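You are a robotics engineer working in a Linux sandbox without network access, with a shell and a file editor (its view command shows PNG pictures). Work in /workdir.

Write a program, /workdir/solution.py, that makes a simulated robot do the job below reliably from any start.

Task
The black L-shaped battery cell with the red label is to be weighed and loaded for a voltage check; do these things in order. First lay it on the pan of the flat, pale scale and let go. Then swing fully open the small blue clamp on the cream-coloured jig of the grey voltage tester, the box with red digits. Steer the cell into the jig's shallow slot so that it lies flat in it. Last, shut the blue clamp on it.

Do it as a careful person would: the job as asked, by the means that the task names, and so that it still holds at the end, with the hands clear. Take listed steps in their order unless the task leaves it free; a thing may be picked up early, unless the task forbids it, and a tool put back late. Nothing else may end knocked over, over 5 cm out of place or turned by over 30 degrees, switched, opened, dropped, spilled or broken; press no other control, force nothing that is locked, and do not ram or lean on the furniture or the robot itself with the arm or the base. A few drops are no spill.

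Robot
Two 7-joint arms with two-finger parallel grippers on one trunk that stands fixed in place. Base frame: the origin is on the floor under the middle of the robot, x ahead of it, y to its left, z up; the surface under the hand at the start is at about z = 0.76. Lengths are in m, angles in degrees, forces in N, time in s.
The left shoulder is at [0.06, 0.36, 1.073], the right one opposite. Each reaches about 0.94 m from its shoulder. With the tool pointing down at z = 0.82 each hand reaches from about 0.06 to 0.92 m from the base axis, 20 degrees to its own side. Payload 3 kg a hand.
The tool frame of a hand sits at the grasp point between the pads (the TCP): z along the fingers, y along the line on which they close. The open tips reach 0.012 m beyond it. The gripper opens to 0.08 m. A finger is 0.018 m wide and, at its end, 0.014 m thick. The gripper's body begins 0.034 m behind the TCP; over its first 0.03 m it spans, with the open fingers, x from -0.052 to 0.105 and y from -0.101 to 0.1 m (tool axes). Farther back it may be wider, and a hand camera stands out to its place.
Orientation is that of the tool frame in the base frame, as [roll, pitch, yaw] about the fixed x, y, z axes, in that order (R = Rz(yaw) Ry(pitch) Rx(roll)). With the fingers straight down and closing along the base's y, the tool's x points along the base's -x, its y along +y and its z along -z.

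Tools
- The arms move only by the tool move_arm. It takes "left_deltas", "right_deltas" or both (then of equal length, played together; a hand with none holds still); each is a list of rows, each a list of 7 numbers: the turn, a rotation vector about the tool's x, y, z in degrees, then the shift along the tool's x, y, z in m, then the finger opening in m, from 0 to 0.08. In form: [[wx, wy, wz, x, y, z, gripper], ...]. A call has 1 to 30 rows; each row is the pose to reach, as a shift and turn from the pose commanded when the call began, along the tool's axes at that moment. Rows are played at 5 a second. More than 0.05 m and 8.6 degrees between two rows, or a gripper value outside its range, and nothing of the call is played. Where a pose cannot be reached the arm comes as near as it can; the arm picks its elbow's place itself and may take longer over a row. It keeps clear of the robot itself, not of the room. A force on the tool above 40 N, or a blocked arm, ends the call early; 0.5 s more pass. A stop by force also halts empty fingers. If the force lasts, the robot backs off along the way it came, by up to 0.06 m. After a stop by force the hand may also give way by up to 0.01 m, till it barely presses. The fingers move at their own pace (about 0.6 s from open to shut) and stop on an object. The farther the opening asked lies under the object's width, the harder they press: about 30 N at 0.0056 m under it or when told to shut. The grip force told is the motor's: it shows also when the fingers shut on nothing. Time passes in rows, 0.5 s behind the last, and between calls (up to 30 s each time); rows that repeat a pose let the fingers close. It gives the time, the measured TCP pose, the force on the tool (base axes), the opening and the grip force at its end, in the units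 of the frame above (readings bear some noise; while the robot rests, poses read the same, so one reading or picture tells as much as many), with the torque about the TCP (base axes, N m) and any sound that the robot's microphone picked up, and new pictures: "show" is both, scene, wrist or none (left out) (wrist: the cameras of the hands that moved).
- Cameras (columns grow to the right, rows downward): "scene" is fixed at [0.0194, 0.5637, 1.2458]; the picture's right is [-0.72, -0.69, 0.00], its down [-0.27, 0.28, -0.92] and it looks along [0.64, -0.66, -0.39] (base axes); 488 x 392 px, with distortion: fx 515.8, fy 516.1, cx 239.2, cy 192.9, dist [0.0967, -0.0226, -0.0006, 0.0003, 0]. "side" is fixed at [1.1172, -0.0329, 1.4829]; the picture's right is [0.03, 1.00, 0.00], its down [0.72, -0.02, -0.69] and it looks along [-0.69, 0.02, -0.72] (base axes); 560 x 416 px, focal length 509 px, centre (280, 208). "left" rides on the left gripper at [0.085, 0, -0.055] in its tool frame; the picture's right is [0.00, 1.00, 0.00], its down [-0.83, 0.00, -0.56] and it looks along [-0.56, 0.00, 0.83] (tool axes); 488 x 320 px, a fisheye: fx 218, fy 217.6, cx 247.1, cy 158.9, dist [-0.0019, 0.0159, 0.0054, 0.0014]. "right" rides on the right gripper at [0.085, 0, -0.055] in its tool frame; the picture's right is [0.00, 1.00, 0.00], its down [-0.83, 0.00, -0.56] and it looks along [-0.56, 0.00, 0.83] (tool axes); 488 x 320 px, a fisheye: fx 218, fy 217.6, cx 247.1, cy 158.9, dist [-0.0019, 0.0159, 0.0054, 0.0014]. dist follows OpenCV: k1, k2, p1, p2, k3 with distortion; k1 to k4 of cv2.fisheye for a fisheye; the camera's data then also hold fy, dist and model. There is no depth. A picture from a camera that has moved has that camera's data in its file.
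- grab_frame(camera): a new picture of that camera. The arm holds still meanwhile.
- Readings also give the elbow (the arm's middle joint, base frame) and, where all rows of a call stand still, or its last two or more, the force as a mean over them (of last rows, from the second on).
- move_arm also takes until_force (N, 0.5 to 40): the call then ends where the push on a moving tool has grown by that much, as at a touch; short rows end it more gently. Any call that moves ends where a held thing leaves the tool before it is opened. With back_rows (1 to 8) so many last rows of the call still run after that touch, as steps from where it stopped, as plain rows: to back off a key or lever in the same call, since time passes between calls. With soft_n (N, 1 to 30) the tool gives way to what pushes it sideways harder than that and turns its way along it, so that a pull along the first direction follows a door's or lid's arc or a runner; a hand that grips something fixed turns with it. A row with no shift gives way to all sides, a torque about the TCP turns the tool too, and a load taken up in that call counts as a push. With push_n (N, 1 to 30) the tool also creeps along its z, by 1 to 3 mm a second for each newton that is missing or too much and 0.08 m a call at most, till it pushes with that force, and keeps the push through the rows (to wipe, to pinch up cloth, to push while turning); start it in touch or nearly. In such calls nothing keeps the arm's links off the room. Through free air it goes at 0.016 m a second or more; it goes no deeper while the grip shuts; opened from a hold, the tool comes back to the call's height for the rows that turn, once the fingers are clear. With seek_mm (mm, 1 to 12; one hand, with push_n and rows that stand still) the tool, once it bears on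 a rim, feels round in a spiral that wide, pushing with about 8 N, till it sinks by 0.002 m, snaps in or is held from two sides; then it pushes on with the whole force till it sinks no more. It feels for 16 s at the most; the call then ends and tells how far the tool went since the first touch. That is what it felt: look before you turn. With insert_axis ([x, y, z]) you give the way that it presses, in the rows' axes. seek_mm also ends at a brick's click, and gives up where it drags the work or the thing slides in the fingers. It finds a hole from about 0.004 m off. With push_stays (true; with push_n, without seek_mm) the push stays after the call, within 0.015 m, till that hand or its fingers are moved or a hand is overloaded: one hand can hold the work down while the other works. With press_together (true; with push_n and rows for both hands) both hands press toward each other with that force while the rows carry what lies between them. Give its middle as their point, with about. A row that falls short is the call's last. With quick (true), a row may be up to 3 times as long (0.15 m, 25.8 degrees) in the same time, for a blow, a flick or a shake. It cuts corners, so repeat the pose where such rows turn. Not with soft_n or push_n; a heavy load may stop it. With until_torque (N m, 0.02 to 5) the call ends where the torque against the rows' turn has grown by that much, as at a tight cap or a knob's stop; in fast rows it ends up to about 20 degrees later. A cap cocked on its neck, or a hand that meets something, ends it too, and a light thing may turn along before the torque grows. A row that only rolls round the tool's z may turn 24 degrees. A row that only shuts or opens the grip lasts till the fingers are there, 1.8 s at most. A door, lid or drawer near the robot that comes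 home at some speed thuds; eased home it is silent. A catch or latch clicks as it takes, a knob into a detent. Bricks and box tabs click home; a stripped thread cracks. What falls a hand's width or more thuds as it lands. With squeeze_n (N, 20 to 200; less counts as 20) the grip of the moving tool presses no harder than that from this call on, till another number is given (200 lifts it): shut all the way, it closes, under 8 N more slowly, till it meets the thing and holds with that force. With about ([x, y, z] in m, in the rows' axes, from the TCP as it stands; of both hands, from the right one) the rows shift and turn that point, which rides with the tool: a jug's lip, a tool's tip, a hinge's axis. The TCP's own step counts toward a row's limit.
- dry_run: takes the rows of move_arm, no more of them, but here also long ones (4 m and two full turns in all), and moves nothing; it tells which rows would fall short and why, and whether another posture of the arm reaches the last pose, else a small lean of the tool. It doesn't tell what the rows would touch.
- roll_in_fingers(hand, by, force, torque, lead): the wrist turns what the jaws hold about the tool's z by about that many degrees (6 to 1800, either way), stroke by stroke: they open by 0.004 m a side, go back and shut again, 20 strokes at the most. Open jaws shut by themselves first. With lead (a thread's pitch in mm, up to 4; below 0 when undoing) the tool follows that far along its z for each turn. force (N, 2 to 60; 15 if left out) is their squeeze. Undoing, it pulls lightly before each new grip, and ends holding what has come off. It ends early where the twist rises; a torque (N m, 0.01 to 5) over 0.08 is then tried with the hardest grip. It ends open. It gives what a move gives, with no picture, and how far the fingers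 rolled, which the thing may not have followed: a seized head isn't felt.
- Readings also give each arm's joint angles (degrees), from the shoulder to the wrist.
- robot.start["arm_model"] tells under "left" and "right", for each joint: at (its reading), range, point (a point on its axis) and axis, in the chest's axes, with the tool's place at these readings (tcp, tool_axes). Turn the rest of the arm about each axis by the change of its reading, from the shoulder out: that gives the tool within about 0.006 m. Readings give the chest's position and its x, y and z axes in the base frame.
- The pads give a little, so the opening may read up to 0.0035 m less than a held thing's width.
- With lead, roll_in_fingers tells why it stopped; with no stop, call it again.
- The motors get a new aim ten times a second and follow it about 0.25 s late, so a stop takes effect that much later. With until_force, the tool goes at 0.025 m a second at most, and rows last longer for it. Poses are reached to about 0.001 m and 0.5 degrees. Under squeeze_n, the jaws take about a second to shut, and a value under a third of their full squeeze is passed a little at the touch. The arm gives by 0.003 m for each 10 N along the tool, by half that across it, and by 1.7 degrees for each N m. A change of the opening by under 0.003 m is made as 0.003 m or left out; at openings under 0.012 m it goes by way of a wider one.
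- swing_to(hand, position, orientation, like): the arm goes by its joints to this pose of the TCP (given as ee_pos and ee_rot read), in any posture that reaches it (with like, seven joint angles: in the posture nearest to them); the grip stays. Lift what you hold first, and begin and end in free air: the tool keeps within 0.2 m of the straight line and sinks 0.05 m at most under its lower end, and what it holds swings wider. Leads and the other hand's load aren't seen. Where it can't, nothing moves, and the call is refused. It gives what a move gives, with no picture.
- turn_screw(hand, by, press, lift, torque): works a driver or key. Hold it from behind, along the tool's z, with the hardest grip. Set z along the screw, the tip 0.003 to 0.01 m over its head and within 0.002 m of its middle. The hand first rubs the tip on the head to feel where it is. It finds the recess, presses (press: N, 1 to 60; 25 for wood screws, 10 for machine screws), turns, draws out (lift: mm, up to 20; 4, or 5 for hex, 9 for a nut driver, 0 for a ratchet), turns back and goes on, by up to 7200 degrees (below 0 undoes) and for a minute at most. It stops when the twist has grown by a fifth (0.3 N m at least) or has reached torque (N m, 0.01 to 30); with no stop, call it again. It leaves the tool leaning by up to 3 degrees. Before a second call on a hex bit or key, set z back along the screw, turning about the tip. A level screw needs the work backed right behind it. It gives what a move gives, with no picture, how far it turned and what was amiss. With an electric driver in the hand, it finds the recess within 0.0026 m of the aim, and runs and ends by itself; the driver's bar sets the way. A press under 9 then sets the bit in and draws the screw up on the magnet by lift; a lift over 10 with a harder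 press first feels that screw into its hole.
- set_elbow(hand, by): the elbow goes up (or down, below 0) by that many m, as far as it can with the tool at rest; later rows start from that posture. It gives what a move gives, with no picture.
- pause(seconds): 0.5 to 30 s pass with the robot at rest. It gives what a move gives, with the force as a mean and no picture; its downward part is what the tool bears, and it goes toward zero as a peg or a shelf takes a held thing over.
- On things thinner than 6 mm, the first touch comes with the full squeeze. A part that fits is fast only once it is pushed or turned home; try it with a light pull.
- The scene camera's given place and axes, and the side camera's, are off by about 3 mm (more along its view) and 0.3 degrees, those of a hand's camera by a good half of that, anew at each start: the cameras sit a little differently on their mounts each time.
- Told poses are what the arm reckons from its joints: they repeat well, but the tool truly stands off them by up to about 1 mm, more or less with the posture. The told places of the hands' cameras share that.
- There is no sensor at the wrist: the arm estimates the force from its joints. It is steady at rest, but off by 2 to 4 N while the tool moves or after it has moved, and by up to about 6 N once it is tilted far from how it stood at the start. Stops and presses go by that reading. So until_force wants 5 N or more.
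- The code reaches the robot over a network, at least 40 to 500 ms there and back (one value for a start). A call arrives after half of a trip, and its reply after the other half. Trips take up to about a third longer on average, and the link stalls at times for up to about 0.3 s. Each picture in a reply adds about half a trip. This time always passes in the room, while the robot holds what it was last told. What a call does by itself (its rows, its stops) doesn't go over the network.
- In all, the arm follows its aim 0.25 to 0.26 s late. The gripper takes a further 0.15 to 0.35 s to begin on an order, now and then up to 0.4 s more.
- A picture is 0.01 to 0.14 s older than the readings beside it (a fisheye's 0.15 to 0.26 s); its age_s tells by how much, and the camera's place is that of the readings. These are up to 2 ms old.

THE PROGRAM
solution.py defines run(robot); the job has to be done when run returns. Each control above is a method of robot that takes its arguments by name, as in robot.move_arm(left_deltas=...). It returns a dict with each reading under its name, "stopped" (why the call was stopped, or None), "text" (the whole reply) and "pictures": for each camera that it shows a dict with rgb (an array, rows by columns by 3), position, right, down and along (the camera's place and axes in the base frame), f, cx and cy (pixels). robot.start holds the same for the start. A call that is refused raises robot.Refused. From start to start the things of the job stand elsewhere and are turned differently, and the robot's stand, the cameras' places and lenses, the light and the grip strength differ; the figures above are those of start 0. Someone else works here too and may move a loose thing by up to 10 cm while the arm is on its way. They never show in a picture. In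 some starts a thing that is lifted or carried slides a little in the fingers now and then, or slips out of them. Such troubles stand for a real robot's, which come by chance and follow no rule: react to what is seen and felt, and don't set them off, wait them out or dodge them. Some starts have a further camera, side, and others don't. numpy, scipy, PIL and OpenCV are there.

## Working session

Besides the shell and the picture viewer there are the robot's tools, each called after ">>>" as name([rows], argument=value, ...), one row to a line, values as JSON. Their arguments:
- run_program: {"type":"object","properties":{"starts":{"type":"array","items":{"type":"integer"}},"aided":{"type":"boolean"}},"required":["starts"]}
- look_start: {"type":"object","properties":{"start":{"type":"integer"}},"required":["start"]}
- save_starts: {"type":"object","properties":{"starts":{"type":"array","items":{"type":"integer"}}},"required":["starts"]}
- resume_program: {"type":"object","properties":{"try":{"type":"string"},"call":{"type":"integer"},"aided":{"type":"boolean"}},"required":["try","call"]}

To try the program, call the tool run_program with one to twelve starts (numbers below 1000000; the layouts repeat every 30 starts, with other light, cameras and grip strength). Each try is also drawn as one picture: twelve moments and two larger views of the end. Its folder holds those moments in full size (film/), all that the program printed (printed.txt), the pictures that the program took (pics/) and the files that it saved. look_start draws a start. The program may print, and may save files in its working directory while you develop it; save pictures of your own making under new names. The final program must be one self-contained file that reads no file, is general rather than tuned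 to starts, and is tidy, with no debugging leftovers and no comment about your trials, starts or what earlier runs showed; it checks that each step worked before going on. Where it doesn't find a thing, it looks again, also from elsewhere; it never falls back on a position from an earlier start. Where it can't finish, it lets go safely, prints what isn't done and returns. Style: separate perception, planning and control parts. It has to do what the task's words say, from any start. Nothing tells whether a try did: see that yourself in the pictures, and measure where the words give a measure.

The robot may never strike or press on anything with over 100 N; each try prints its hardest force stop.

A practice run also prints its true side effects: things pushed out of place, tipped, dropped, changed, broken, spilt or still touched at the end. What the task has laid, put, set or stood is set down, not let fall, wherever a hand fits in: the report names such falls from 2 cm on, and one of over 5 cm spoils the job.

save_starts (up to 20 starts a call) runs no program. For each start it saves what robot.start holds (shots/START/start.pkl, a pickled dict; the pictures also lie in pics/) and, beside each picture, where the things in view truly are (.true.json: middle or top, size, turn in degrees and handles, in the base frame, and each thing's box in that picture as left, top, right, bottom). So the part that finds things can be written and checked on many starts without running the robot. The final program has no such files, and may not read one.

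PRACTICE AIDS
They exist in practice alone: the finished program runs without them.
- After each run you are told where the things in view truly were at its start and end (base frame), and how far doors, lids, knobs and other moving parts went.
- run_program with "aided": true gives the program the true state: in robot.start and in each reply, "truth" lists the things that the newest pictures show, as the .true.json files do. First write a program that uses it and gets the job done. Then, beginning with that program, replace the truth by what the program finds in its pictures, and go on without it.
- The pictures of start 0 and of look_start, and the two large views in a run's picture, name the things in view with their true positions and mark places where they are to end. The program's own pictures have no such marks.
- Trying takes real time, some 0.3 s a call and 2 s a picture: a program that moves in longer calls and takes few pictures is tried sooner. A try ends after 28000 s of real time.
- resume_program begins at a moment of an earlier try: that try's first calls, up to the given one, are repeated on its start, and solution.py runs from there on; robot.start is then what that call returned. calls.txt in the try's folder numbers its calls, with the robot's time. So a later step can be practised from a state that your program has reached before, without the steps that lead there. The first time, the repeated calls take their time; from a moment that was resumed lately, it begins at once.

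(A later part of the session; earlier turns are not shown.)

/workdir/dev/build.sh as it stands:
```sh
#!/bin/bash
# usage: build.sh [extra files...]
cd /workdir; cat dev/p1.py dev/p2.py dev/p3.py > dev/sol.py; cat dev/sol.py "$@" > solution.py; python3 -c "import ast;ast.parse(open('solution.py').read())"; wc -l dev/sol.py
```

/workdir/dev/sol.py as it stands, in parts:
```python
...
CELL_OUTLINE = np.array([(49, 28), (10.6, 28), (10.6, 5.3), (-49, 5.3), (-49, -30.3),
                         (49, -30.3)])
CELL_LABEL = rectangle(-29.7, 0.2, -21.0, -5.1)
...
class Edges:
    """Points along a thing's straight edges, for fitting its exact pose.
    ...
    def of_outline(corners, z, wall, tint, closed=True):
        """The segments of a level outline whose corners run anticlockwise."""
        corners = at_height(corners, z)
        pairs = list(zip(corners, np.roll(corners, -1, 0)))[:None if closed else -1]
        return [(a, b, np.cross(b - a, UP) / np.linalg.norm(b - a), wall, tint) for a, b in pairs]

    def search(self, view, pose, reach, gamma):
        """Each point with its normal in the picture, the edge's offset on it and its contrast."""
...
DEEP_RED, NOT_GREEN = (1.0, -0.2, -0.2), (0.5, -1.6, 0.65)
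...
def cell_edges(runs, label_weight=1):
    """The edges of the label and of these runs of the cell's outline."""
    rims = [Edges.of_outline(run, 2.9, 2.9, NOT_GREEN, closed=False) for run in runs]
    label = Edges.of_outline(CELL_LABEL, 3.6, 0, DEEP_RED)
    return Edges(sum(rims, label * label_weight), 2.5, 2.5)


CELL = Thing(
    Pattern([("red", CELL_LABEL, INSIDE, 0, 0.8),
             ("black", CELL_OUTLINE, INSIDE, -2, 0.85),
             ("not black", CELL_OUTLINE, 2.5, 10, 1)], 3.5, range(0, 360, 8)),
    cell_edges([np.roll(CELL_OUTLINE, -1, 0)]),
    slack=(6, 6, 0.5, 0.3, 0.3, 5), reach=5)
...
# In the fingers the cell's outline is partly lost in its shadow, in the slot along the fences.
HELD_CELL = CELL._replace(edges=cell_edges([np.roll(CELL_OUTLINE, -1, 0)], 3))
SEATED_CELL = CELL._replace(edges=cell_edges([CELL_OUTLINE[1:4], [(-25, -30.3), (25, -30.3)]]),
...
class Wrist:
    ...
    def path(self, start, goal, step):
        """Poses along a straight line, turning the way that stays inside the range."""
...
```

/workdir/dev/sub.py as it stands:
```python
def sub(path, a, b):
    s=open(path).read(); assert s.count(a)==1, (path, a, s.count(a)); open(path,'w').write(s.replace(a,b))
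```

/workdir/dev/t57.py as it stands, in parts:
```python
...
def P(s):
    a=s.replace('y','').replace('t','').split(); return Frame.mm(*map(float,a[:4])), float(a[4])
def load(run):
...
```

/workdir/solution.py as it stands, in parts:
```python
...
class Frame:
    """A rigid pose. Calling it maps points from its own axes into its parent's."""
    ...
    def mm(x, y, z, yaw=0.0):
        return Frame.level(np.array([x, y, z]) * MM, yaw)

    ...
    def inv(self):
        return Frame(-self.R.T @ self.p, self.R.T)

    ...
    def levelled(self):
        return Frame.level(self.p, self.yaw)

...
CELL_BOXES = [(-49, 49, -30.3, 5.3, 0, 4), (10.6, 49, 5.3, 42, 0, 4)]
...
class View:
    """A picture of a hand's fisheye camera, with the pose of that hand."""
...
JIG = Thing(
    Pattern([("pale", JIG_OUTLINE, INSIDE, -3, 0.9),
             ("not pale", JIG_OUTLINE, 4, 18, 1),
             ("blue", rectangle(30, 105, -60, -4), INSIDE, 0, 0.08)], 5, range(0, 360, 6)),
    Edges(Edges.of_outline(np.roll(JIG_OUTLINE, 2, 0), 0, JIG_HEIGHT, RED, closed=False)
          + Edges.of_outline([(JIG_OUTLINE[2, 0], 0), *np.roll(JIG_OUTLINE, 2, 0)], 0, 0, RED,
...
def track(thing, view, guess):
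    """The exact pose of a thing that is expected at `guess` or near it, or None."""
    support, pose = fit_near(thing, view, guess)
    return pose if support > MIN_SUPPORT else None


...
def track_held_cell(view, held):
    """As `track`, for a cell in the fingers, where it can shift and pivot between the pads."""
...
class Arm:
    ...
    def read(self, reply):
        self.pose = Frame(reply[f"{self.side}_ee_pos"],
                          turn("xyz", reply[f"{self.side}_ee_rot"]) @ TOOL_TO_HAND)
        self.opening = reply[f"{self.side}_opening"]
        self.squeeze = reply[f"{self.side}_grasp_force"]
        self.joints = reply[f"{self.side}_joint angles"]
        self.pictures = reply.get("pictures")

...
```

View /workdir/dev/m102.png

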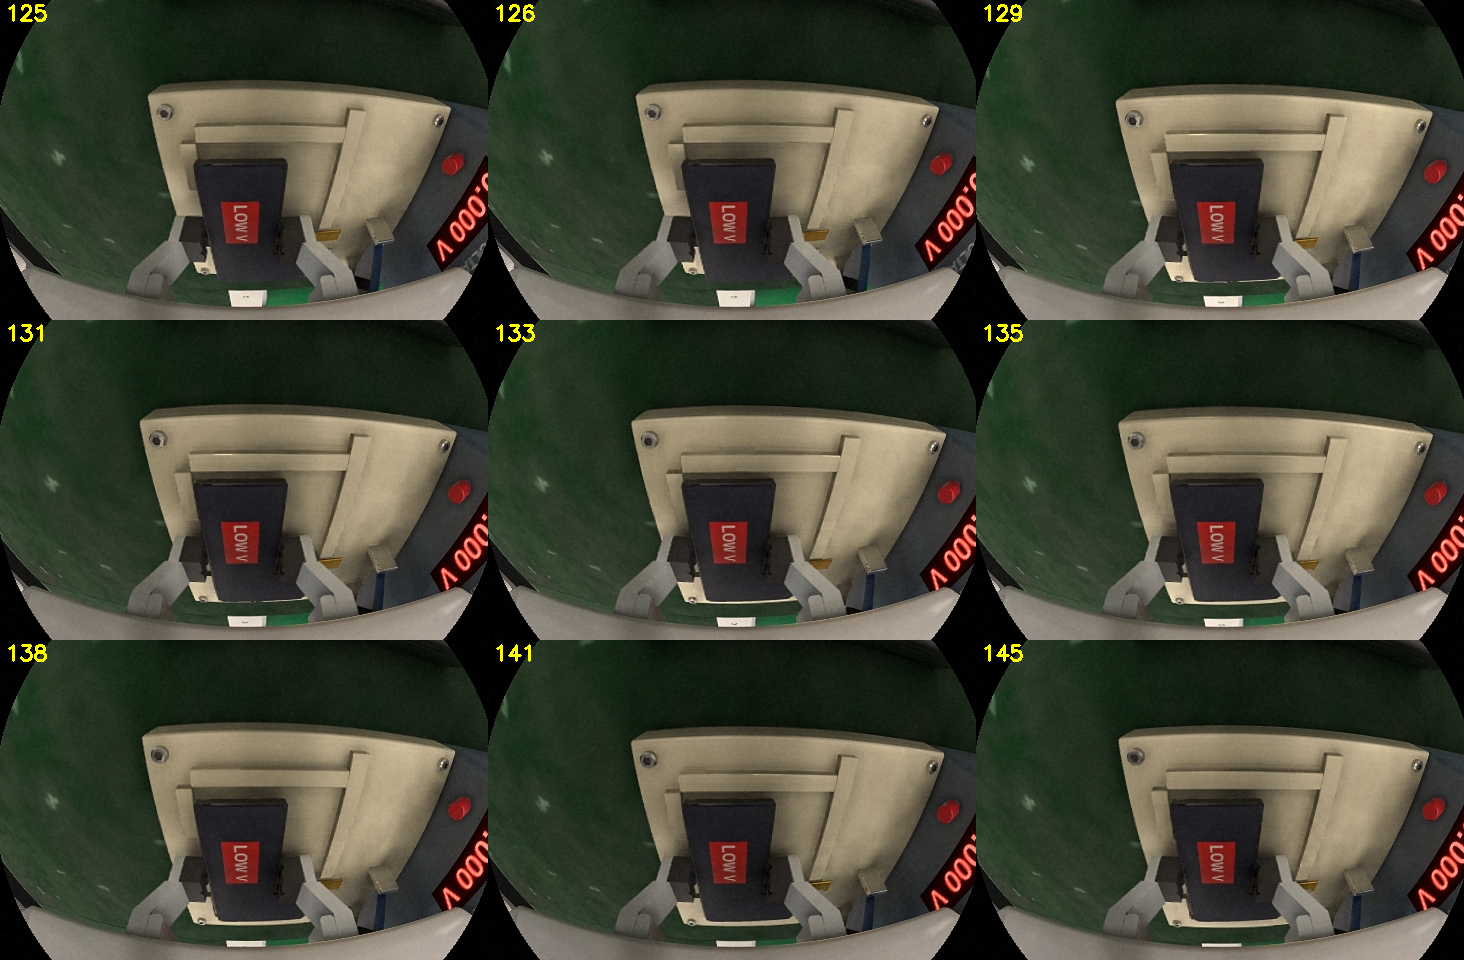

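```bash
cd /workdir; dev/build.sh dev/dbg.py; cat dev/t57.py; cat dev/t37.py | head -40
```

```text
1193 dev/sol.py
import sys, pickle, glob, re, numpy as np, cv2
exec(open('dev/p1.py').read()); cv2.setNumThreads(1)
def F(p): return None if p is None else f"[{p.p[0]*1e3:.1f} {p.p[1]*1e3:.1f} {p.p[2]*1e3:.1f} y{p.yaw:.1f} t{p.tilt:.1f}]"
def P(s):
    a=s.replace('y','').replace('t','').split(); return Frame.mm(*map(float,a[:4])), float(a[4])
def load(run):
    V=pickle.load(open(run+'/views.pkl','rb')); L=open(run+'/log.txt').read().split('\n')
    errs={'left':[], 'right':[]}; out={}
    for l in L:
        m=re.search(r'look (\w+) v(\d+)',l)
        if m:
            cam,cur=m.group(1),int(m.group(2)); out[cur]=[cam,None,[]]
        m=re.search(r'< measure_mount -> \[(.*)\]',l)
        if m: errs[cam].append(np.array(m.group(1).split(),float)*MM)
        if out and l.startswith('<'): out[cur][2].append(l)
        if out: out[cur][1]=np.median(errs[cam] or [(0,0,0)],0)
    res={}
    for k,(c,e,ls) in out.items():
        _,c,p,hp,hR,op,T=V[k]; res[k]=(View(p,Frame(hp,hR),op,e),ls,c)
    return res
if __name__=='__main__':
    run=sys.argv[1]; R=load(run); ims=[]
    for i in sys.argv[2:]:
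        v,ls,c=R[int(i)]
        l=[l for l in ls if l.startswith('< track jig')][0]
        m=re.search(r'\[(.*?)\] -> \[(.*?)\]',l); g=P(m.group(1))[0]
        s,f=fit_near(JIG,v,g); print(i,s,F(g),F(f), JIG.edges.fit(v,g,JIG.slack,2)[0], F(JIG.edges.fit(v,g,JIG.slack,2)[1]))
        im=cv2.resize(v.rgb.astype(np.uint8),None,fx=3,fy=3,interpolation=cv2.INTER_CUBIC)
        for pose,col in((g,(0,255,0)),(f,(255,0,255))):
            pts,n,o,ct=JIG.edges.search(v,pose,0.8,2.2); vis=v.sees(pose(pts))
            for q in v.project(pose(pts))[vis]: cv2.circle(im,tuple(np.round((q+.5)*3-.5).astype(int)),1,col,-1)
        ims.append(im[:760,150:1350])
    cv2.imwrite('dev/rect.png',np.vstack(ims)[...,::-1])
import sys, pickle, numpy as np, cv2
exec(open('/workdir/dev/p1.py').read())
V = pickle.load(open(sys.argv[1]+'/views.pkl','rb'))
ims=[cv2.resize(V[int(i)][2]['rgb'], None, fx=2, fy=2, interpolation=cv2.INTER_CUBIC) for i in sys.argv[2:]]
while len(ims)%2: ims.append(ims[0]*0)
cv2.imwrite('dev/rect.png', np.vstack([np.hstack(ims[i:i+2]) for i in range(0,len(ims),2)])[..., ::-1])
```

>>> run_program(starts=[102], aided=true)

```text
start 102: the program ran to its end; ended at 224 s after 105 calls; force stops 0; side effects: none; picture: runs/028_start102/film.png
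truly, at the start (base frame, m): red-flagged battery cell middle [0.379, 0.162, 0.762], turned 54.0 degrees; small steel-top scale pan top [0.718, 0.225, 0.778], turned -90.0 degrees; blue tester clamp middle [0.698, -0.161, 0.796], turned to -0.0 degrees (shut 0.0, open 62.0); tester jig top [0.65, -0.13, 0.778], turned -90.0 degrees; gauge zero key middle [0.62, 0.05, 0.921], slid to -0.0 (shut 0.0, open 0.002); orange gauge lifter middle [0.638, 0.075, 0.828], slid to -0.0 (shut 0.0, open 0.02); small steel-top scale tare button middle [0.614, 0.17, 0.779], slid to -0.0 (shut 0.0, open 0.002); cell tabs middle [0.366, 0.209, 0.762], turned to -0.0 degrees (shut 0.0, open 20.0); battery cell middle [0.524, -0.523, 0.862], turned -89.0 degrees; cell tabs middle [0.562, -0.553, 0.863], turned to 17.4 degrees (shut 0.0, open 20.0); tester power switch middle [0.737, -0.078, 0.801], turned to 22.0 degrees (shut -22.0, open 22.0); thickness gauge middle [0.675, 0.05, 0.855], turned -90.0 degrees; small steel-top scale middle [0.7, 0.225, 0.769], turned -90.0 degrees; battery cell middle [0.425, -0.525, 0.862], turned -88.0 degrees; cell tabs middle [0.463, -0.555, 0.863], turned to 17.4 degrees (shut 0.0, open 20.0); red air valve middle [0.944, -0.18, 0.953], turned to 0.0 degrees (shut 0.0, open 90.0)
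truly, at the end (base frame, m): red-flagged battery cell middle [0.65, -0.13, 0.78], turned -90.0 degrees; small steel-top scale pan top [0.718, 0.225, 0.778], turned -90.0 degrees; blue tester clamp middle [0.698, -0.161, 0.796], turned to 0.8 degrees (shut 0.0, open 62.0); tester jig top [0.65, -0.13, 0.778], turned -90.0 degrees; battery cell middle [0.329, -0.651, 0.862], turned -89.0 degrees; cell tabs middle [0.364, -0.557, 0.863], turned to 17.4 degrees (shut 0.0, open 20.0); cell tabs middle [0.367, -0.681, 0.863], turned to 12.7 degrees (shut 0.0, open 20.0); cell tray middle [0.426, -0.587, 0.861], turned -89.0 degrees; battery cell middle [0.326, -0.528, 0.862], turned -89.0 degrees; cell tray middle [0.426, -0.587, 0.852], turned -89.0 degrees; battery cell middle [0.425, -0.525, 0.862], turned -88.0 degrees; cell tabs middle [0.463, -0.555, 0.863], turned to 17.4 degrees (shut 0.0, open 20.0); cell tray middle [0.426, -0.587, 0.842], turned -89.0 degrees; cell tray middle [0.426, -0.587, 0.833], turned -89.0 degrees; cell tray middle [0.426, -0.587, 0.823], turned -89.0 degrees; battery cell middle [0.527, -0.647, 0.862], turned -89.0 degrees
truly, parts that move: blue tester clamp turns from 0 (shut) to 62 (open) degrees: -0 at the start, -0 to 62 on the way, 0.8 at the end; gauge zero key slides from 0 (shut) to 2 (open) mm: -0 at the start, -0 to -0 on the way, -0 at the end; orange gauge lifter slides from 0 (shut) to 20 (open) mm: -0 at the start, -0 to -0 on the way, -0 at the end; small steel-top scale tare button slides from 0 (shut) to 2 (open) mm: -0 at the start, -0 to -0 on the way, -0 at the end; cell tabs turns from 0 (shut) to 20 (open) degrees: -0 at the start, -0 to -0 on the way, -0 at the end; cell tabs turns from 0 (shut) to 20 (open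) degrees: 17.4 at the start, 17.4 to 17.4 on the way, 17.4 at the end; tester power switch turns from -22 (shut) to 22 (open) degrees: 22 at the start, 22 to 22 on the way, 22 at the end; cell tabs turns from 0 (shut) to 20 (open) degrees: 17.4 at the start, 17.4 to 17.4 on the way, 17.4 at the end
Done: find the cell, the scale and the jig
Done: lay the cell on the scale
Done: open the clamp
Done: lay the cell in the slot
Done: shut the clamp on the cell
```

```bash
cd /workdir; dev/build.sh; md5sum solution.py dev/final_candidate_1.py; grep -E 'measure_mount|track_held_cell|track jig|lower|look left' runs/028_start102/log.txt | cut -c1-170
cat > dev/t70.py <<'E'
import sys, json, pickle, re
exec(open('dev/t57.py').read().split("if __name__")[0])
R=load('runs/028_start102'); V=pickle.load(open('runs/028_start102/views.pkl','rb'))
k=[i for i in R if R[i][2]=='left'][-2]
_,c,p,hp,hR,op,T=V[k]; v=R[k][0]; H=Frame(hp,hR)
err=H.R.T@(v.eye-np.array(p['position'])); print('err',err*1e3,'op',op)
def cam(p):
    u,_,vt=np.linalg.svd(np.array([p[k] for k in('right','down','along')])); return Frame(p['position'],(u@vt).T)
mount=H.inv()@cam(p)
def view(n,op=0.0345):
    d='runs/027_start102/pics/%03d_left'%n; j=json.load(open(d+'.json')); j['rgb']=cv2.imread(d+'.png')[...,::-1].copy()
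    return View(j,cam(j)@mount.inv(),op,err)
def E(h): return np.round(np.r_[h.p*1e3,Rotation.from_matrix(h.R).as_euler('xyz',degrees=True)],1)
if __name__=='__main__':
    held=Frame.mm(9.5,12.5,-12); jig=Frame.mm(650,-130,778)
    for n in (117,125,126,129,131,133,135,138,141,145,153):
        v=view(n); c=track_held_cell(v,held)
        if c is None: print(n,None); continue
        held=v.hand.inv()@c
        v.blinds.append((c,CELL_BOXES)); j=track(JIG,v,jig) if 120<n<150 else None
        if j: jig=j.levelled()
        print(n,'hand',E(v.hand),'held',E(held),'jig',j and E(j))
E
python3 dev/t70.py
```

```text
1193 dev/sol.py
90162dff3288751f727dcd9e89aa1d52  solution.py
90162dff3288751f727dcd9e89aa1d52  dev/final_candidate_1.py
< measure_mount -> [-0.1 -0.6  0.5] (0.1s)
< measure_mount -> [ 0.1 -0.2  0.5] (0.1s)
   #12 look left v2 [450.2 200.2 1080.6 y0.0 t19.9] TRUE [0.379, 0.162, 0.762] y54.0 t0
< measure_mount -> [-0.4  3.   1.8] (0.1s)
   #15 look left v3 [480.7 199.8 1079.6 y0.1 t3.0] TRUE [0.379, 0.162, 0.762] y54.0 t0
< measure_mount -> [-0.3  2.7  1.8] (0.1s)
   #18 look left v4 [381.3 143.2 852.4 y53.4 t0.2] TRUE [0.379, 0.162, 0.762] y54.0 t0
   #20 look left v5 [383.2 146.9 797.0 y54.3 t0.2] TRUE [0.379, 0.162, 0.762] y54.0 t0
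   #26 look left v6 [382.3 147.1 804.3 y54.3 t0.3] TRUE [0.378, 0.163, 0.794] y54.0 t0
< track_held_cell [10.0 12.8 -12.7 y0.0 t0.3] -> [377.8 163.4 791.7 y54.1 t0.1] (0.6s)
   #31 look left v7 [701.8 233.3 804.2 y-89.9 t0.3] TRUE [0.715, 0.223, 0.794] y-90.0 t0
< track_held_cell [10.6 13.1 -12.7 y-0.2 t0.3] -> [714.0 222.5 792.1 y-90.0 t0.1] (0.6s)
< lower [717.4 225.5 777.7 y-89.9 t0.0] -> 0.8023547828407418 (0.0s)
   #35 look left v8 [703.7 235.5 860.2 y-89.9 t0.3] TRUE [0.717, 0.225, 0.78] y-90.0 t0
< measure_mount -> [-0.2 -0.5  0.5] (0.1s)
< track jig [646.3 -132.8 779.3 y0.2 t0.0] -> [649.0 -131.2 778.1 y-0.1 t0.1] (0.2s)
< measure_mount -> [ 0.1 -0.4  0.6] (0.1s)
< track jig [649.0 -131.2 778.1 y-0.1 t0.0] -> [648.7 -131.1 778.0 y-0.1 t0.2] (0.2s)
   #59 look left v11 [704.7 233.7 869.5 y-89.9 t0.3] TRUE [0.717, 0.225, 0.78] y-90.0 t0
   #61 look left v12 [704.2 233.7 816.0 y-90.2 t0.1] TRUE [0.717, 0.225, 0.78] y-90.0 t0
   #67 look left v13 [703.7 234.1 803.9 y-89.7 t0.3] TRUE [0.716, 0.225, 0.793] y-90.0 t0
< track_held_cell [9.1 12.4 -12.2 y-0.2 t0.3] -> [715.9 223.9 791.6 y-89.9 t0.1] (0.6s)
   #74 look left v14 [636.6 -121.2 804.8 y-90.1 t0.2] TRUE [0.649, -0.13, 0.793] y-90.0 t3
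< track_held_cell [10.2 12.1 -12.4 y-0.2 t0.4] -> [648.6 -130.8 791.8 y-90.1 t3.2] (0.6s)
   #75 look left v15 [636.6 -121.2 804.8 y-90.1 t0.2] TRUE [0.649, -0.13, 0.793] y-90.0 t3
< track_held_cell [9.6 12.0 -13.0 y-0.0 t3.4] -> [648.6 -130.9 791.9 y-90.1 t3.2] (0.5s)
< track jig [648.7 -131.1 778.0 y-0.1 t0.0] -> [649.4 -130.4 778.1 y0.2 t0.5] (0.2s)
   #77 look left v16 [636.8 -120.3 797.6 y-89.8 t3.6] TRUE [0.65, -0.13, 0.787] y-90.0 t0
< track_held_cell [9.6 12.0 -13.0 y-0.0 t3.4] -> [649.3 -130.6 785.1 y-89.8 t0.3] (0.5s)
< track jig [649.4 -130.4 778.1 y0.2 t0.0] -> [649.0 -130.4 777.5 y0.3 t0.9] (0.2s)
< lower [649.0 -130.4 777.5 y-89.7 t0.0] -> 0.8294303082725385 (0.0s)
   #81 look left v17 [636.7 -120.3 861.1 y-89.7 t3.2] TRUE [0.65, -0.13, 0.78] y-90.0 t0
< measure_mount -> [ 0.2 -0.4  0.6] (0.1s)
< track jig [649.0 -130.4 777.5 y0.3 t0.0] -> [649.1 -131.0 778.1 y-0.0 t0.2] (0.2s)
< measure_mount -> [ 0.1 -0.2  0.3] (0.1s)
< track jig [649.1 -131.0 778.1 y-0.0 t0.0] -> [649.0 -131.3 778.2 y-0.0 t0.1] (0.2s)
err [-0.35  2.85  1.8 ] op 0.035
117 hand [ 6.134e+02  2.351e+02  8.026e+02 -3.000e-01 -1.000e-01 -8.670e+01] held [  9.6  12.4 -11.   -0.   -1.4   0.2] jig None
125 hand [ 6.365e+02 -1.217e+02  8.023e+02 -1.000e-01  1.400e+00 -9.030e+01] held [  9.3  12.4 -10.8  -0.1  -1.2   0.3] jig [ 6.492e+02 -1.302e+02  7.779e+02 -3.000e-01 -1.000e-01  1.000e-01]
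126 hand [ 6.365e+02 -1.217e+02  8.023e+02 -1.000e-01  1.400e+00 -9.030e+01] held [  9.3  12.4 -10.8  -0.1  -1.3   0.3] jig [ 6.493e+02 -1.302e+02  7.780e+02 -3.000e-01 -1.000e-01  1.000e-01]
129 hand [ 6.375e+02 -1.214e+02  7.956e+02  3.000e-01  1.600e+00 -9.030e+01] held [  9.5  12.4 -10.6  -0.1  -1.9   0.3] jig [ 6.494e+02 -1.304e+02  7.776e+02 -3.000e-01 -3.000e-01  1.000e-01]
131 hand [ 6.375e+02 -1.214e+02  7.956e+02  3.000e-01  1.600e+00 -9.030e+01] held [  9.5  12.4 -10.6  -0.2  -2.    0.3] jig [ 6.495e+02 -1.304e+02  7.776e+02 -2.000e-01 -2.000e-01  1.000e-01]
133 hand [ 6.361e+02 -1.211e+02  7.956e+02  1.000e-01  2.000e+00 -9.030e+01] held [  9.6  12.5 -10.5   0.1  -2.4   0.5] jig [ 6.492e+02 -1.305e+02  7.777e+02 -5.000e-01 -5.000e-01  2.000e-01]
135 hand [ 6.368e+02 -1.209e+02  7.953e+02 -1.000e-01  2.500e+00 -9.030e+01] held [ 6.9 12.6 -9.5  0.  -3.7  0.8] jig [ 6.492e+02 -1.305e+02  7.777e+02 -4.000e-01 -2.000e-01  1.000e-01]
138 hand [ 637.5 -123.   795.4    0.     3.7  -89.9] held [  9.9  12.4 -10.1   0.1  -3.3   0.2] jig [ 6.497e+02 -1.304e+02  7.779e+02  0.000e+00  2.000e-01  1.000e-01]
141 hand [ 6.372e+02 -1.211e+02  7.953e+02 -4.000e-01  3.400e+00 -9.050e+01] held [ 6.7 12.6 -9.2 -0.  -4.8  0.8] jig [ 6.494e+02 -1.303e+02  7.777e+02 -3.000e-01 -3.000e-01  1.000e-01]
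145 hand [ 638.  -122.3  795.2    0.     4.6  -89.9] held [  9.3  12.5 -10.7   0.1  -1.3   0.5] jig [ 649.5 -130.5  777.8    0.    -0.     0. ]
153 hand [ 4.979e+02 -1.171e+02  8.022e+02 -2.000e-01  1.400e+00 -9.000e+01] held [  9.6  12.4 -11.    0.   -1.5   0.3] jig None
```

```bash
cd /workdir; python3 dev/summ.py runs/02[3456]_* | grep -oE 'line[0-9]+[^ ]*' | sort | uniq -c
cat > dev/t71.py <<'E'
import sys, json, pickle, re, glob
exec(open('dev/t57.py').read().split("if __name__")[0])
np.set_printoptions(precision=2,suppress=True,linewidth=200)
LABEL=Edges(Edges.of_outline(CELL_LABEL,3.6,0,DEEP_RED),2.5,2.5)
def E(h): return np.round(np.r_[h.p*1e3,Rotation.from_matrix(h.R).as_euler('xyz',degrees=True)],1)
out=[]
for run in sorted(glob.glob('runs/02[56]_*')):
    R=load(run); prev=None
    for k in sorted(R):
        v,ls,c=R[k]
        l=[l for l in ls if l.startswith('< track_held_cell')]
        if not l or c!='left': prev=None; continue
        m=re.search(r'\[(.*?)\] -> \[(.*?)\]',l[0])
        if not m: prev=None; continue
        g,t=P(m.group(1))
        if abs(g.yaw)>10: prev=None; continue
        if prev is None: held=g; first=True
        else: held=prev; first=False
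        pts,n,off,ct=LABEL.search(v,v.hand@held,0.8,2.2)
        new=track_held_cell(v,held)
        if new is None: prev=None; continue
        new=v.hand.inv()@new
        pts,n,off2,ct2=LABEL.search(v,v.hand@new,0.8,2.2)
        if not first:
            print(run[5:],k,'d',E(new)-E(held),'rms old %.2f new %.2f  change %.2f'%(np.sqrt(np.mean(off**2)),np.sqrt(np.mean(off2**2)),np.sqrt(np.mean((off-poff)**2))), 'z%.0f'%(v.hand.p[2]*1e3))
        prev=new; poff=off2
E
timeout 560 python3 dev/t71.py > dev/t71.out; wc -l dev/t71.out; awk '{print}' dev/t71.out | head -70
```

```text
     26 line2
     10 line3
      8 line4
      2 line5
      4 line6
      1 line7
      1 line8-
122 dev/t71.out
025_start73 7 d [-0.2 -0.4  0.  -0.2  0.2 -0.1] rms old 0.72 new 0.21  change 0.72 z804
025_start73 14 d [ 0.  -0.1  0.1  0.  -0.1  0. ] rms old 0.19 new 0.20  change 0.13 z804
025_start73 15 d [0. 0. 0. 0. 0. 0.] rms old 0.18 new 0.18  change 0.08 z804
025_start73 16 d [ 0.1  0.1  0.  -0.4 -0.3  0. ] rms old 0.31 new 0.28  change 0.24 z797
025_start73 17 d [ 0.1  0.   0.2  0.   0.1 -0.1] rms old 0.33 new 0.32  change 0.30 z797
025_start74 15 d [-0.4 -0.3 -0.2  0.   0.3  0. ] rms old 0.60 new 0.11  change 0.65 z805
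025_start74 22 d [-0.3  0.5 -0.2  0.2 -0.1  0. ] rms old 0.91 new 0.24  change 0.85 z803
025_start74 23 d [0.2 0.  0.1 0.  0.1 0. ] rms old 0.24 new 0.18  change 0.20 z803
025_start74 24 d [-0.3 -0.1  0.4  0.   0.1  0. ] rms old 0.26 new 0.20  change 0.24 z797
025_start75 9 d [-1.1 -0.8 -0.2  0.2  0.4  0. ] rms old 1.90 new 0.12  change 1.96 z804
025_start75 16 d [-0.4  0.1 -0.2 -0.1  0.1  0.1] rms old 0.59 new 0.16  change 0.53 z804
025_start75 17 d [0.1 0.  0.  0.2 0.  0. ] rms old 0.19 new 0.16  change 0.13 z804
025_start75 18 d [ 0.1 -0.1  0.5 -0.1 -0.1  0. ] rms old 0.48 new 0.17  change 0.50 z796
025_start76 15 d [-0.3  0.1 -0.3  0.2  3.  -0.2] rms old 1.44 new 0.88  change 1.38 z805
025_start76 28 d [-0.8 -0.3  0.7 -0.1  0.6  0.3] rms old 0.67 new 0.19  change 0.66 z804
025_start76 29 d [ 0.2  0.   0.2  0.1 -0.1  0. ] rms old 0.34 new 0.35  change 0.28 z804
025_start76 30 d [-0.1 -0.3 -0.2 -0.1 -0.1 -0.2] rms old 0.50 new 0.25  change 0.46 z797
025_start76 31 d [ 0.4  0.1 -0.5  0.   0.1  0.1] rms old 0.44 new 0.18  change 0.27 z797
025_start76 32 d [ 0.  -0.2  0.6  0.  -0.8  0.1] rms old 0.52 new 0.81  change 0.51 z797
025_start77 14 d [ 0.2 -0.7  0.2 -0.3  0.2 -0.3] rms old 1.29 new 0.12  change 1.30 z805
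025_start77 21 d [-0.3  0.   0.  -0.1  0.1 -0.1] rms old 0.20 new 0.15  change 0.16 z804
025_start77 22 d [0. 0. 0. 0. 0. 0.] rms old 0.17 new 0.18  change 0.09 z804
025_start77 23 d [ 0.4 -0.1  0.  -0.1 -0.1 -0.1] rms old 0.30 new 0.18  change 0.25 z798
025_start77 24 d [ 0.1  0.   0.4  0.1 -0.8  0.2] rms old 0.22 new 0.39  change 0.24 z797
025_start78 7 d [ 0.5  0.5 -1.   0.3  2.7  0. ] rms old 1.49 new 0.45  change 1.48 z804
025_start78 14 d [0.  0.  0.3 0.  0.  0.1] rms old 0.30 new 0.18  change 0.31 z804
025_start78 15 d [-0.1  0.   0.   0.1  0.1  0. ] rms old 0.20 new 0.19  change 0.08 z804
025_start78 16 d [-0.1 -0.1  0.   0.   0.1  0. ] rms old 0.25 new 0.17  change 0.19 z797
025_start79 7 d [ 0.   0.1 -0.2  0.   0.3 -0.1] rms old 0.46 new 0.13  change 0.39 z804
025_start79 14 d [0.  0.  0.2 0.1 0.1 0. ] rms old 0.19 new 0.16  change 0.19 z803
025_start79 15 d [ 0.   0.  -0.1  0.   0.  -0. ] rms old 0.23 new 0.18  change 0.11 z803
025_start79 16 d [ 0.1  0.   0.2  0.  -0.   0. ] rms old 0.27 new 0.17  change 0.28 z796
025_start80 13 d [-1.1 -0.5  0.5  0.   0.4 -0.2] rms old 0.88 new 0.15  change 0.90 z804
025_start80 20 d [-0.2 -0.1 -0.3 -0.   0.   0.1] rms old 0.38 new 0.15  change 0.34 z804
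025_start80 21 d [0. 0. 0. 0. 0. 0.] rms old 0.17 new 0.17  change 0.06 z804
025_start80 22 d [ 0.  -0.1  0.1  0.   0.1 -0.1] rms old 0.16 new 0.15  change 0.13 z797
025_start81 7 d [-0.6  0.1  0.4  0.5  0.2 -0.2] rms old 0.53 new 0.15  change 0.54 z804
025_start81 14 d [-0.3  0.1  0.1  0.   0.   0. ] rms old 0.30 new 0.18  change 0.22 z804
025_start81 15 d [ 0.   0.   0.1  0.  -0.1  0. ] rms old 0.18 new 0.18  change 0.10 z804
025_start81 16 d [-0.1 -0.3 -0.3 -0.   0.   0. ] rms old 0.69 new 0.19  change 0.69 z796
025_start81 17 d [0.3 0.6 0.1 0.  0.  0. ] rms old 1.08 new 0.18  change 1.01 z796
025_start82 14 d [-0.1  0.2 -0.2  0.   0.  -0. ] rms old 0.56 new 0.11  change 0.53 z804
025_start82 33 d [ 0.1  0.1  1.1  0.  -2.4  0.3] rms old 0.23 new 1.26  change 0.22 z805
025_start82 34 d [-0.1  0.   0.1  0.   0.   0.1] rms old 1.39 new 1.40  change 0.59 z805
025_start82 35 d [-3.2  0.2  1.  -0.2 -0.9  0.2] rms old 0.79 new 1.30  change 0.94 z795
025_start82 36 d [ 3.9 -0.4 -1.6 -0.2  0.8 -1.3] rms old 1.84 new 1.23  change 1.43 z795
025_start82 37 d [-0.2 -0.1  0.5  0.  -0.9  0. ] rms old 1.66 new 1.76  change 0.67 z795
025_start82 38 d [-3.   0.3  0.6  0.4  0.1  0. ] rms old 1.88 new 1.49  change 0.69 z796
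025_start82 39 d [ 1.6  0.1 -1.4  0.3  3.5  0.9] rms old 1.41 new 0.16  change 2.18 z794
025_start82 40 d [ 0.2 -0.1  0.1 -0.1  0.1 -0.2] rms old 0.28 new 0.17  change 0.27 z796
025_start83 9 d [ 0.7 -0.4  0.2  0.1  0.4  0. ] rms old 1.13 new 0.18  change 1.10 z804
025_start83 16 d [-0.4  0.   0.4  0.   0.1  0. ] rms old 0.24 new 0.19  change 0.22 z804
025_start83 17 d [ 0.   0.2 -0.1  0.   0.   0.1] rms old 0.32 new 0.19  change 0.21 z804
025_start83 18 d [ 0.3  0.   0.3 -0.2 -0.2  0. ] rms old 0.46 new 0.22  change 0.46 z798
025_start83 19 d [ 0.1 -0.3 -0.1  0.   0.1 -0.1] rms old 0.49 new 0.25  change 0.43 z798
025_start83 20 d [-0.1  0.   0.   0.  -0.2  0.1] rms old 0.31 new 0.25  change 0.23 z797
025_start83 21 d [-0.2 -0.2 -0.2 -0.1  0.2 -0.1] rms old 0.47 new 0.25  change 0.34 z798
025_start83 22 d [ 0.   0.2 -0.1  0.3  0.   0.1] rms old 0.47 new 0.23  change 0.32 z798
025_start84 9 d [-0.3  0.3  0.5  0.   0.3  0. ] rms old 0.62 new 0.21  change 0.62 z804
025_start84 16 d [ 0.   0.4 -0.3  0.   0.1  0. ] rms old 0.72 new 0.29  change 0.65 z803
025_start84 17 d [ 0.   0.1 -0.1  0.   0.1  0. ] rms old 0.39 new 0.28  change 0.22 z804
025_start84 18 d [ 0.1 -0.5  0.4 -0.3 -0.1 -0.1] rms old 0.95 new 0.30  change 0.97 z797
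026_start209 9 d [-0.6  0.7  0.2 -0.2  0.1  0. ] rms old 1.33 new 0.12  change 1.32 z803
026_start209 16 d [-0.2 -0.1 -0.1  0.   0.1  0. ] rms old 0.41 new 0.26  change 0.41 z804
026_start209 17 d [0. 0. 0. 0. 0. 0.] rms old 0.27 new 0.28  change 0.05 z804
026_start209 18 d [ 0.3 -0.1  0.1 -0.  -0.1 -0.1] rms old 0.39 new 0.28  change 0.35 z797
026_start85 34 d [-0.7 -0.2  0.   0.   0.2  0.1] rms old 0.95 new 0.14  change 0.92 z803
026_start85 45 d [-0.1 -0.1 -0.7  0.   2.1  0.1] rms old 0.71 new 0.29  change 0.72 z804
026_start85 46 d [ 0.1  0.   0.   0.  -0.2  0. ] rms old 0.29 new 0.30  change 0.08 z804
026_start85 47 d [-0.3  0.1 -0.1  0.   0.1 -0.1] rms old 0.54 new 0.30  change 0.41 z798
```

```bash
cd /workdir; cat > dev/t72.py <<'E'
import sys, json, pickle, re, glob
exec(open('dev/t57.py').read().split("if __name__")[0])
LABEL=Edges(Edges.of_outline(CELL_LABEL,3.6,0,DEEP_RED),2.5,2.5)
def E(h): return np.r_[h.p*1e3,Rotation.from_matrix(h.R).as_euler('xyz',degrees=True)]
name=sys.argv[1]
if name.startswith('w'):
    HELD_CELL = CELL._replace(edges=cell_edges([np.roll(CELL_OUTLINE, -1, 0)], int(name[1:])))
else: exec(open('dev/var_%s.py'%name).read())
out=[]
for run in sorted(glob.glob('runs/02[3456]_*')):
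    R=load(run); prev=None
    for k in sorted(R):
        v,ls,c=R[k]
        l=[l for l in ls if l.startswith('< track_held_cell')]
        if not l or c!='left': prev=None; continue
        g,t=P(re.search(r'\[(.*?)\]',l[0]).group(1))
        if abs(g.yaw)>10 or (prev is None and t>3): prev=None; continue
        held=prev or g
        new=track_held_cell(v,held)
        if new is None: out.append((run,k,prev is None,None,None,None,v.hand.p)); prev=None; continue
        off=LABEL.search(v,new,0.8,2.2)[2]; new=v.hand.inv()@new
        out.append((run,k,prev is None,E(held),E(new),np.sqrt(np.mean(off**2)),v.hand.p)); prev=new
pickle.dump(out,open('dev/t72_%s.pkl'%name,'wb'))
E
(OMP_NUM_THREADS=1 python3 dev/t72.py w3 &  OMP_NUM_THREADS=1 python3 dev/t72.py w7; wait)
cat > dev/t73.py <<'E'
import sys,pickle,numpy as np
np.set_printoptions(precision=2,suppress=True,linewidth=200)
for n in sys.argv[1:]:
    o=pickle.load(open('dev/t72_%s.pkl'%n,'rb')); g=[x for x in o if x[4] is not None]
    rms=np.array([x[5] for x in g])
    first=np.array([x[4] for x in g if x[2]])
    jig=np.array([b[4]-b[3] for a,b in zip(g,g[1:]) if not b[2] and a[6][1]<0 and b[6][1]<0 and a[6][0]>.5])
    print(n,len(o),'none',len(o)-len(g),'rms>0.6:',(rms>0.6).sum(),'rms>1:',(rms>1).sum())
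    print('  first median',np.median(first,0),'p90 dev',np.percentile(abs(first-np.median(first,0)),90,axis=0))
    print('  jig steps',len(jig),'p50',np.percentile(abs(jig),50,axis=0),'p90',np.percentile(abs(jig),90,axis=0),'max',abs(jig).max(0))
E
python3 dev/t73.py w3 w7
```

```text
w3 390 none 0 rms>0.6: 22 rms>1: 14
  first median [  9.85  12.57 -12.34  -0.01   0.02  -0.05] p90 dev [0.82 0.88 0.48 0.25 0.48 0.54]
  jig steps 169 p50 [0.1  0.1  0.11 0.02 0.07 0.04] p90 [0.36 0.32 0.53 0.18 0.65 0.18] max [3.93 0.99 1.65 0.58 3.61 1.27]
w7 390 none 0 rms>0.6: 7 rms>1: 0
  first median [  9.93  12.58 -12.35  -0.01   0.04  -0.05] p90 dev [0.82 0.87 0.48 0.26 0.43 0.54]
  jig steps 169 p50 [0.1  0.09 0.1  0.02 0.06 0.03] p90 [0.33 0.32 0.41 0.19 0.18 0.13] max [1.46 0.79 0.88 0.61 3.1  0.3 ]
```

```bash
cd /workdir; (OMP_NUM_THREADS=1 python3 dev/t72.py w5 &  OMP_NUM_THREADS=1 python3 dev/t72.py w10; wait); python3 dev/t73.py w3 w5 w7 w10
```

```text
w3 390 none 0 rms>0.6: 22 rms>1: 14
  first median [  9.85  12.57 -12.34  -0.01   0.02  -0.05] p90 dev [0.82 0.88 0.48 0.25 0.48 0.54]
  jig steps 169 p50 [0.1  0.1  0.11 0.02 0.07 0.04] p90 [0.36 0.32 0.53 0.18 0.65 0.18] max [3.93 0.99 1.65 0.58 3.61 1.27]
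w5 390 none 0 rms>0.6: 14 rms>1: 5
  first median [  9.88  12.58 -12.34  -0.01   0.04  -0.06] p90 dev [0.84 0.88 0.48 0.25 0.46 0.53]
  jig steps 169 p50 [0.11 0.1  0.11 0.02 0.06 0.03] p90 [0.34 0.31 0.47 0.21 0.57 0.16] max [3.15 0.79 1.56 0.55 3.6  0.9 ]
w7 390 none 0 rms>0.6: 7 rms>1: 0
  first median [  9.93  12.58 -12.35  -0.01   0.04  -0.05] p90 dev [0.82 0.87 0.48 0.26 0.43 0.54]
  jig steps 169 p50 [0.1  0.09 0.1  0.02 0.06 0.03] p90 [0.33 0.32 0.41 0.19 0.18 0.13] max [1.46 0.79 0.88 0.61 3.1  0.3 ]
w10 390 none 0 rms>0.6: 0 rms>1: 0
  first median [  9.95  12.58 -12.39  -0.01   0.04  -0.05] p90 dev [0.83 0.87 0.46 0.24 0.43 0.54]
  jig steps 169 p50 [0.09 0.09 0.1  0.02 0.05 0.03] p90 [0.32 0.3  0.35 0.26 0.14 0.09] max [0.89 0.77 0.63 0.63 1.03 0.24]
```

```bash
cd /workdir; cat > dev/t74.py <<'E'
exec(open('dev/t70.py').read().split("if __name__=='__main__':\n    held")[0])
np.set_printoptions(precision=1,suppress=True,linewidth=200)
for w in (3,7,10):
    HELD_CELL = CELL._replace(edges=cell_edges([np.roll(CELL_OUTLINE, -1, 0)], w))
    held=Frame.mm(9.5,12.5,-12); print('w',w)
    for n in (117,125,126,129,131,133,135,138,141,145,153):
        v=view(n); c=track_held_cell(v,held)
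        if c is None: print(n,None); continue
        held=v.hand.inv()@c; print('  ',n,E(held))
print('other grips')
for run in sorted(glob.glob('runs/02[3456]_*')):
    L=open(run+'/log.txt').read()
    if not re.search(r'track_held_cell \[\S+ \S+ \S+ y-?(8|9|17|18)\d',L): continue
    R=load(run)
    for k in sorted(R):
        v,ls,c=R[k]
        l=[l for l in ls if l.startswith('< track_held_cell')]
        if not l: continue
        g,t=P(re.search(r'\[(.*?)\]',l[0]).group(1))
        if abs(g.yaw)<10 or t>3: continue
        res=[]
        for w in (3,7):
            HELD_CELL = CELL._replace(edges=cell_edges([np.roll(CELL_OUTLINE, -1, 0)], w))
            c=track_held_cell(v,g); res.append(None if c is None else E(v.hand.inv()@c))
        print(run[5:],k,round(g.yaw),*res)
E
python3 dev/t74.py
```

```text
err [-0.35  2.85  1.8 ] op 0.035
w 3
   117 [  9.6  12.4 -11.   -0.   -1.4   0.2]
   125 [  9.3  12.4 -10.8  -0.1  -1.2   0.3]
   126 [  9.3  12.4 -10.8  -0.1  -1.3   0.3]
   129 [  9.5  12.4 -10.6  -0.1  -1.9   0.3]
   131 [  9.5  12.4 -10.6  -0.2  -2.    0.3]
   133 [  9.6  12.5 -10.5   0.1  -2.4   0.5]
   135 [ 6.9 12.6 -9.5  0.  -3.7  0.8]
   138 [  9.9  12.4 -10.1   0.1  -3.3   0.2]
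   141 [ 6.7 12.6 -9.2 -0.  -4.8  0.8]
   145 [  9.3  12.5 -10.7   0.1  -1.3   0.5]
   153 [  9.6  12.4 -11.    0.   -1.5   0.3]
w 7
   117 [  9.6  12.4 -11.   -0.   -1.4   0.2]
   125 [  9.4  12.4 -10.9  -0.1  -1.2   0.3]
   126 [  9.4  12.4 -10.9  -0.1  -1.3   0.3]
   129 [  9.7  12.4 -10.9  -0.1  -1.7   0.2]
   131 [  9.7  12.4 -10.9  -0.1  -1.7   0.1]
   133 [  9.9  12.4 -10.8  -0.1  -2.3   0.3]
   135 [  9.9  12.5 -10.5   0.1  -2.9   0.4]
   138 [ 10.2  12.4 -10.4   0.   -3.4   0.2]
   141 [  9.5  12.4 -10.9  -0.   -1.4   0.2]
   145 [  9.6  12.4 -11.   -0.1  -1.4   0.3]
   153 [  9.7  12.4 -11.1  -0.2  -1.5   0.2]
w 10
   117 [  9.7  12.4 -11.   -0.   -1.4   0.2]
   125 [  9.4  12.4 -11.   -0.1  -1.2   0.3]
   126 [  9.5  12.4 -11.   -0.2  -1.3   0.3]
   129 [  9.7  12.4 -11.   -0.1  -1.6   0.2]
   131 [  9.7  12.4 -11.   -0.1  -1.6   0.1]
   133 [  9.6  12.4 -11.1  -0.3  -1.5   0.3]
   135 [  9.5  12.4 -11.   -0.3  -1.5   0.2]
   138 [  9.6  12.4 -11.   -0.1  -1.4   0.3]
   141 [  9.6  12.4 -11.   -0.1  -1.4   0.2]
   145 [  9.7  12.4 -11.1  -0.2  -1.4   0.3]
   153 [  9.7  12.4 -11.2  -0.2  -1.5   0.2]
other grips
023_start47 6 -180 [-10.2 -12.8 -12.4  -0.   -0.4 179.8] [-10.2 -12.8 -12.3  -0.   -0.6 179.8]
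023_start47 7 180 [ -9.6 -13.5 -12.5  -0.3  -0.3 179.8] [ -9.6 -13.5 -12.3  -0.4  -0.4 179.8]
023_start49 15 180 [  -7.3  -11.9  -12.4   -0.    -1.1 -179.9] [  -7.4  -11.9  -12.4    0.    -1.1 -179.9]
023_start49 16 -180 [  -9.6  -12.2  -11.9   -0.    -0.2 -179.8] [  -9.6  -12.2  -11.8   -0.2   -0.4 -179.8]
023_start55 6 -90 [-18.7  29.7 -12.   -1.   -0.4 -90.2] [-18.7  29.7 -12.   -1.   -0.4 -90.1]
023_start55 7 -90 [-18.4  29.9 -12.   -0.6  -0.3 -90.2] [-18.4  29.9 -12.   -0.8  -0.3 -90.2]
023_start55 19 -90 [-18.1  29.9 -12.4  -1.   -0.5 -89.7] [-18.1  29.9 -12.3  -0.9  -0.5 -89.7]
023_start55 20 -90 [-18.4  30.1 -12.   -0.9  -0.5 -90. ] [-18.3  30.1 -11.9  -0.5  -0.4 -89.9]
024_start64 6 -180 [  -7.7  -13.1  -12.6    0.    -0.9 -179.9] [ -9.9 -13.2 -11.7  -0.3  -0.3 180. ]
024_start64 7 180 [ -9.  -12.  -12.4  -0.3  -0.1 179.9] [ -9.1 -12.1 -12.   -0.   -0.4 179.9]
024_start68 15 -90 [-18.3  29.8 -12.   -1.1  -0.1 -89.2] [-18.3  29.8 -11.9  -0.9  -0.3 -89.3]
024_start68 16 -89 [-18.4  29.9 -12.3  -0.4  -0.3 -89.4] [-18.4  29.9 -12.3  -0.4  -0.3 -89.4]
024_start70 15 -180 [  -9.3  -11.8  -11.8   -0.2   -0.2 -179.7] [  -7.2  -11.8  -12.4    0.1   -1.2 -179.7]
024_start70 16 -180 [  -9.3  -12.5  -11.7   -0.3   -0.5 -179.6] [  -9.4  -12.6  -11.5    0.3   -0.7 -179.6]
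025_start76 23 -180 [ -6.7 -12.4 -12.7   0.   -1.  179.9] [ -6.6 -12.4 -13.    0.   -0.8 179.8]
025_start77 6 180 [-10.1 -13.1 -11.    0.2  -0.5 179.9] [-10.  -13.1 -11.1  -0.   -0.4 179.9]
025_start77 7 180 [ -9.3 -12.1 -11.9  -0.1  -0.4 179.9] [ -7.2 -12.1 -12.8   0.   -1.2 179.9]
025_start80 8 90 [ 18.5 -30.1 -12.5  -0.6   0.   90.3] None
025_start80 9 90 [ 17.6 -30.7 -12.7  -0.7   0.   90.3] None
025_start82 24 180 [ -9.7 -12.7 -12.   -0.   -0.2 179.8] [ -9.2 -12.6 -12.3  -0.1  -0.2 179.7]
025_start82 28 -180 [ -6.6 -12.2 -14.1   0.    1.7 180. ] [  -8.3  -12.3  -13.4    0.2    2.  -180. ]
025_start82 29 180 [ -9.1 -12.6 -13.2  -0.    2.  180. ] [ -9.2 -12.6 -13.1  -0.    1.8 180. ]
026_start85 6 -90 [-18.4  29.6 -12.1  -0.9  -0.4 -89.9] [-18.4  29.7 -12.1  -0.9  -0.4 -89.9]
026_start85 7 -90 [-18.5  30.  -12.1  -0.9  -0.4 -90.1] [-18.4  30.1 -12.1  -0.9  -0.3 -89.8]
026_start93 6 90 None None
026_start93 7 90 None None
026_start94 11 90 None None
026_start94 12 90 None None
026_start95 6 -90 [-17.3  30.  -11.6  -0.3  -0.1 -89.8] [-17.3  30.  -11.6  -0.4  -0.1 -89.7]
026_start95 7 -90 [-19.2  29.3 -12.   -1.2  -0.2 -89.4] [-19.2  29.3 -11.9  -1.   -0.2 -89.4]
```

```bash
cd /workdir; python3 - <<'E'
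import sys; sys.path.insert(0,'dev')
from sub import sub
sub('dev/p1.py',"cell_edges([np.roll(CELL_OUTLINE, -1, 0)], 3))","cell_edges([np.roll(CELL_OUTLINE, -1, 0)], label_weight=10))")
E
grep -n -B2 -A3 '^HELD_CELL' dev/p1.py; dev/build.sh dev/dbg.py; awk 'length>100' dev/sol.py
```

```text
382-
383-# In the fingers the cell's outline is partly lost in its shadow, in the slot along the fences.
384:HELD_CELL = CELL._replace(edges=cell_edges([np.roll(CELL_OUTLINE, -1, 0)], label_weight=10))
385-SEATED_CELL = CELL._replace(edges=cell_edges([CELL_OUTLINE[1:4], [(-25, -30.3), (25, -30.3)]]),
386-                            slack=(6, 6, 2, 2, 2, 5))
387-
1193 dev/sol.py
```

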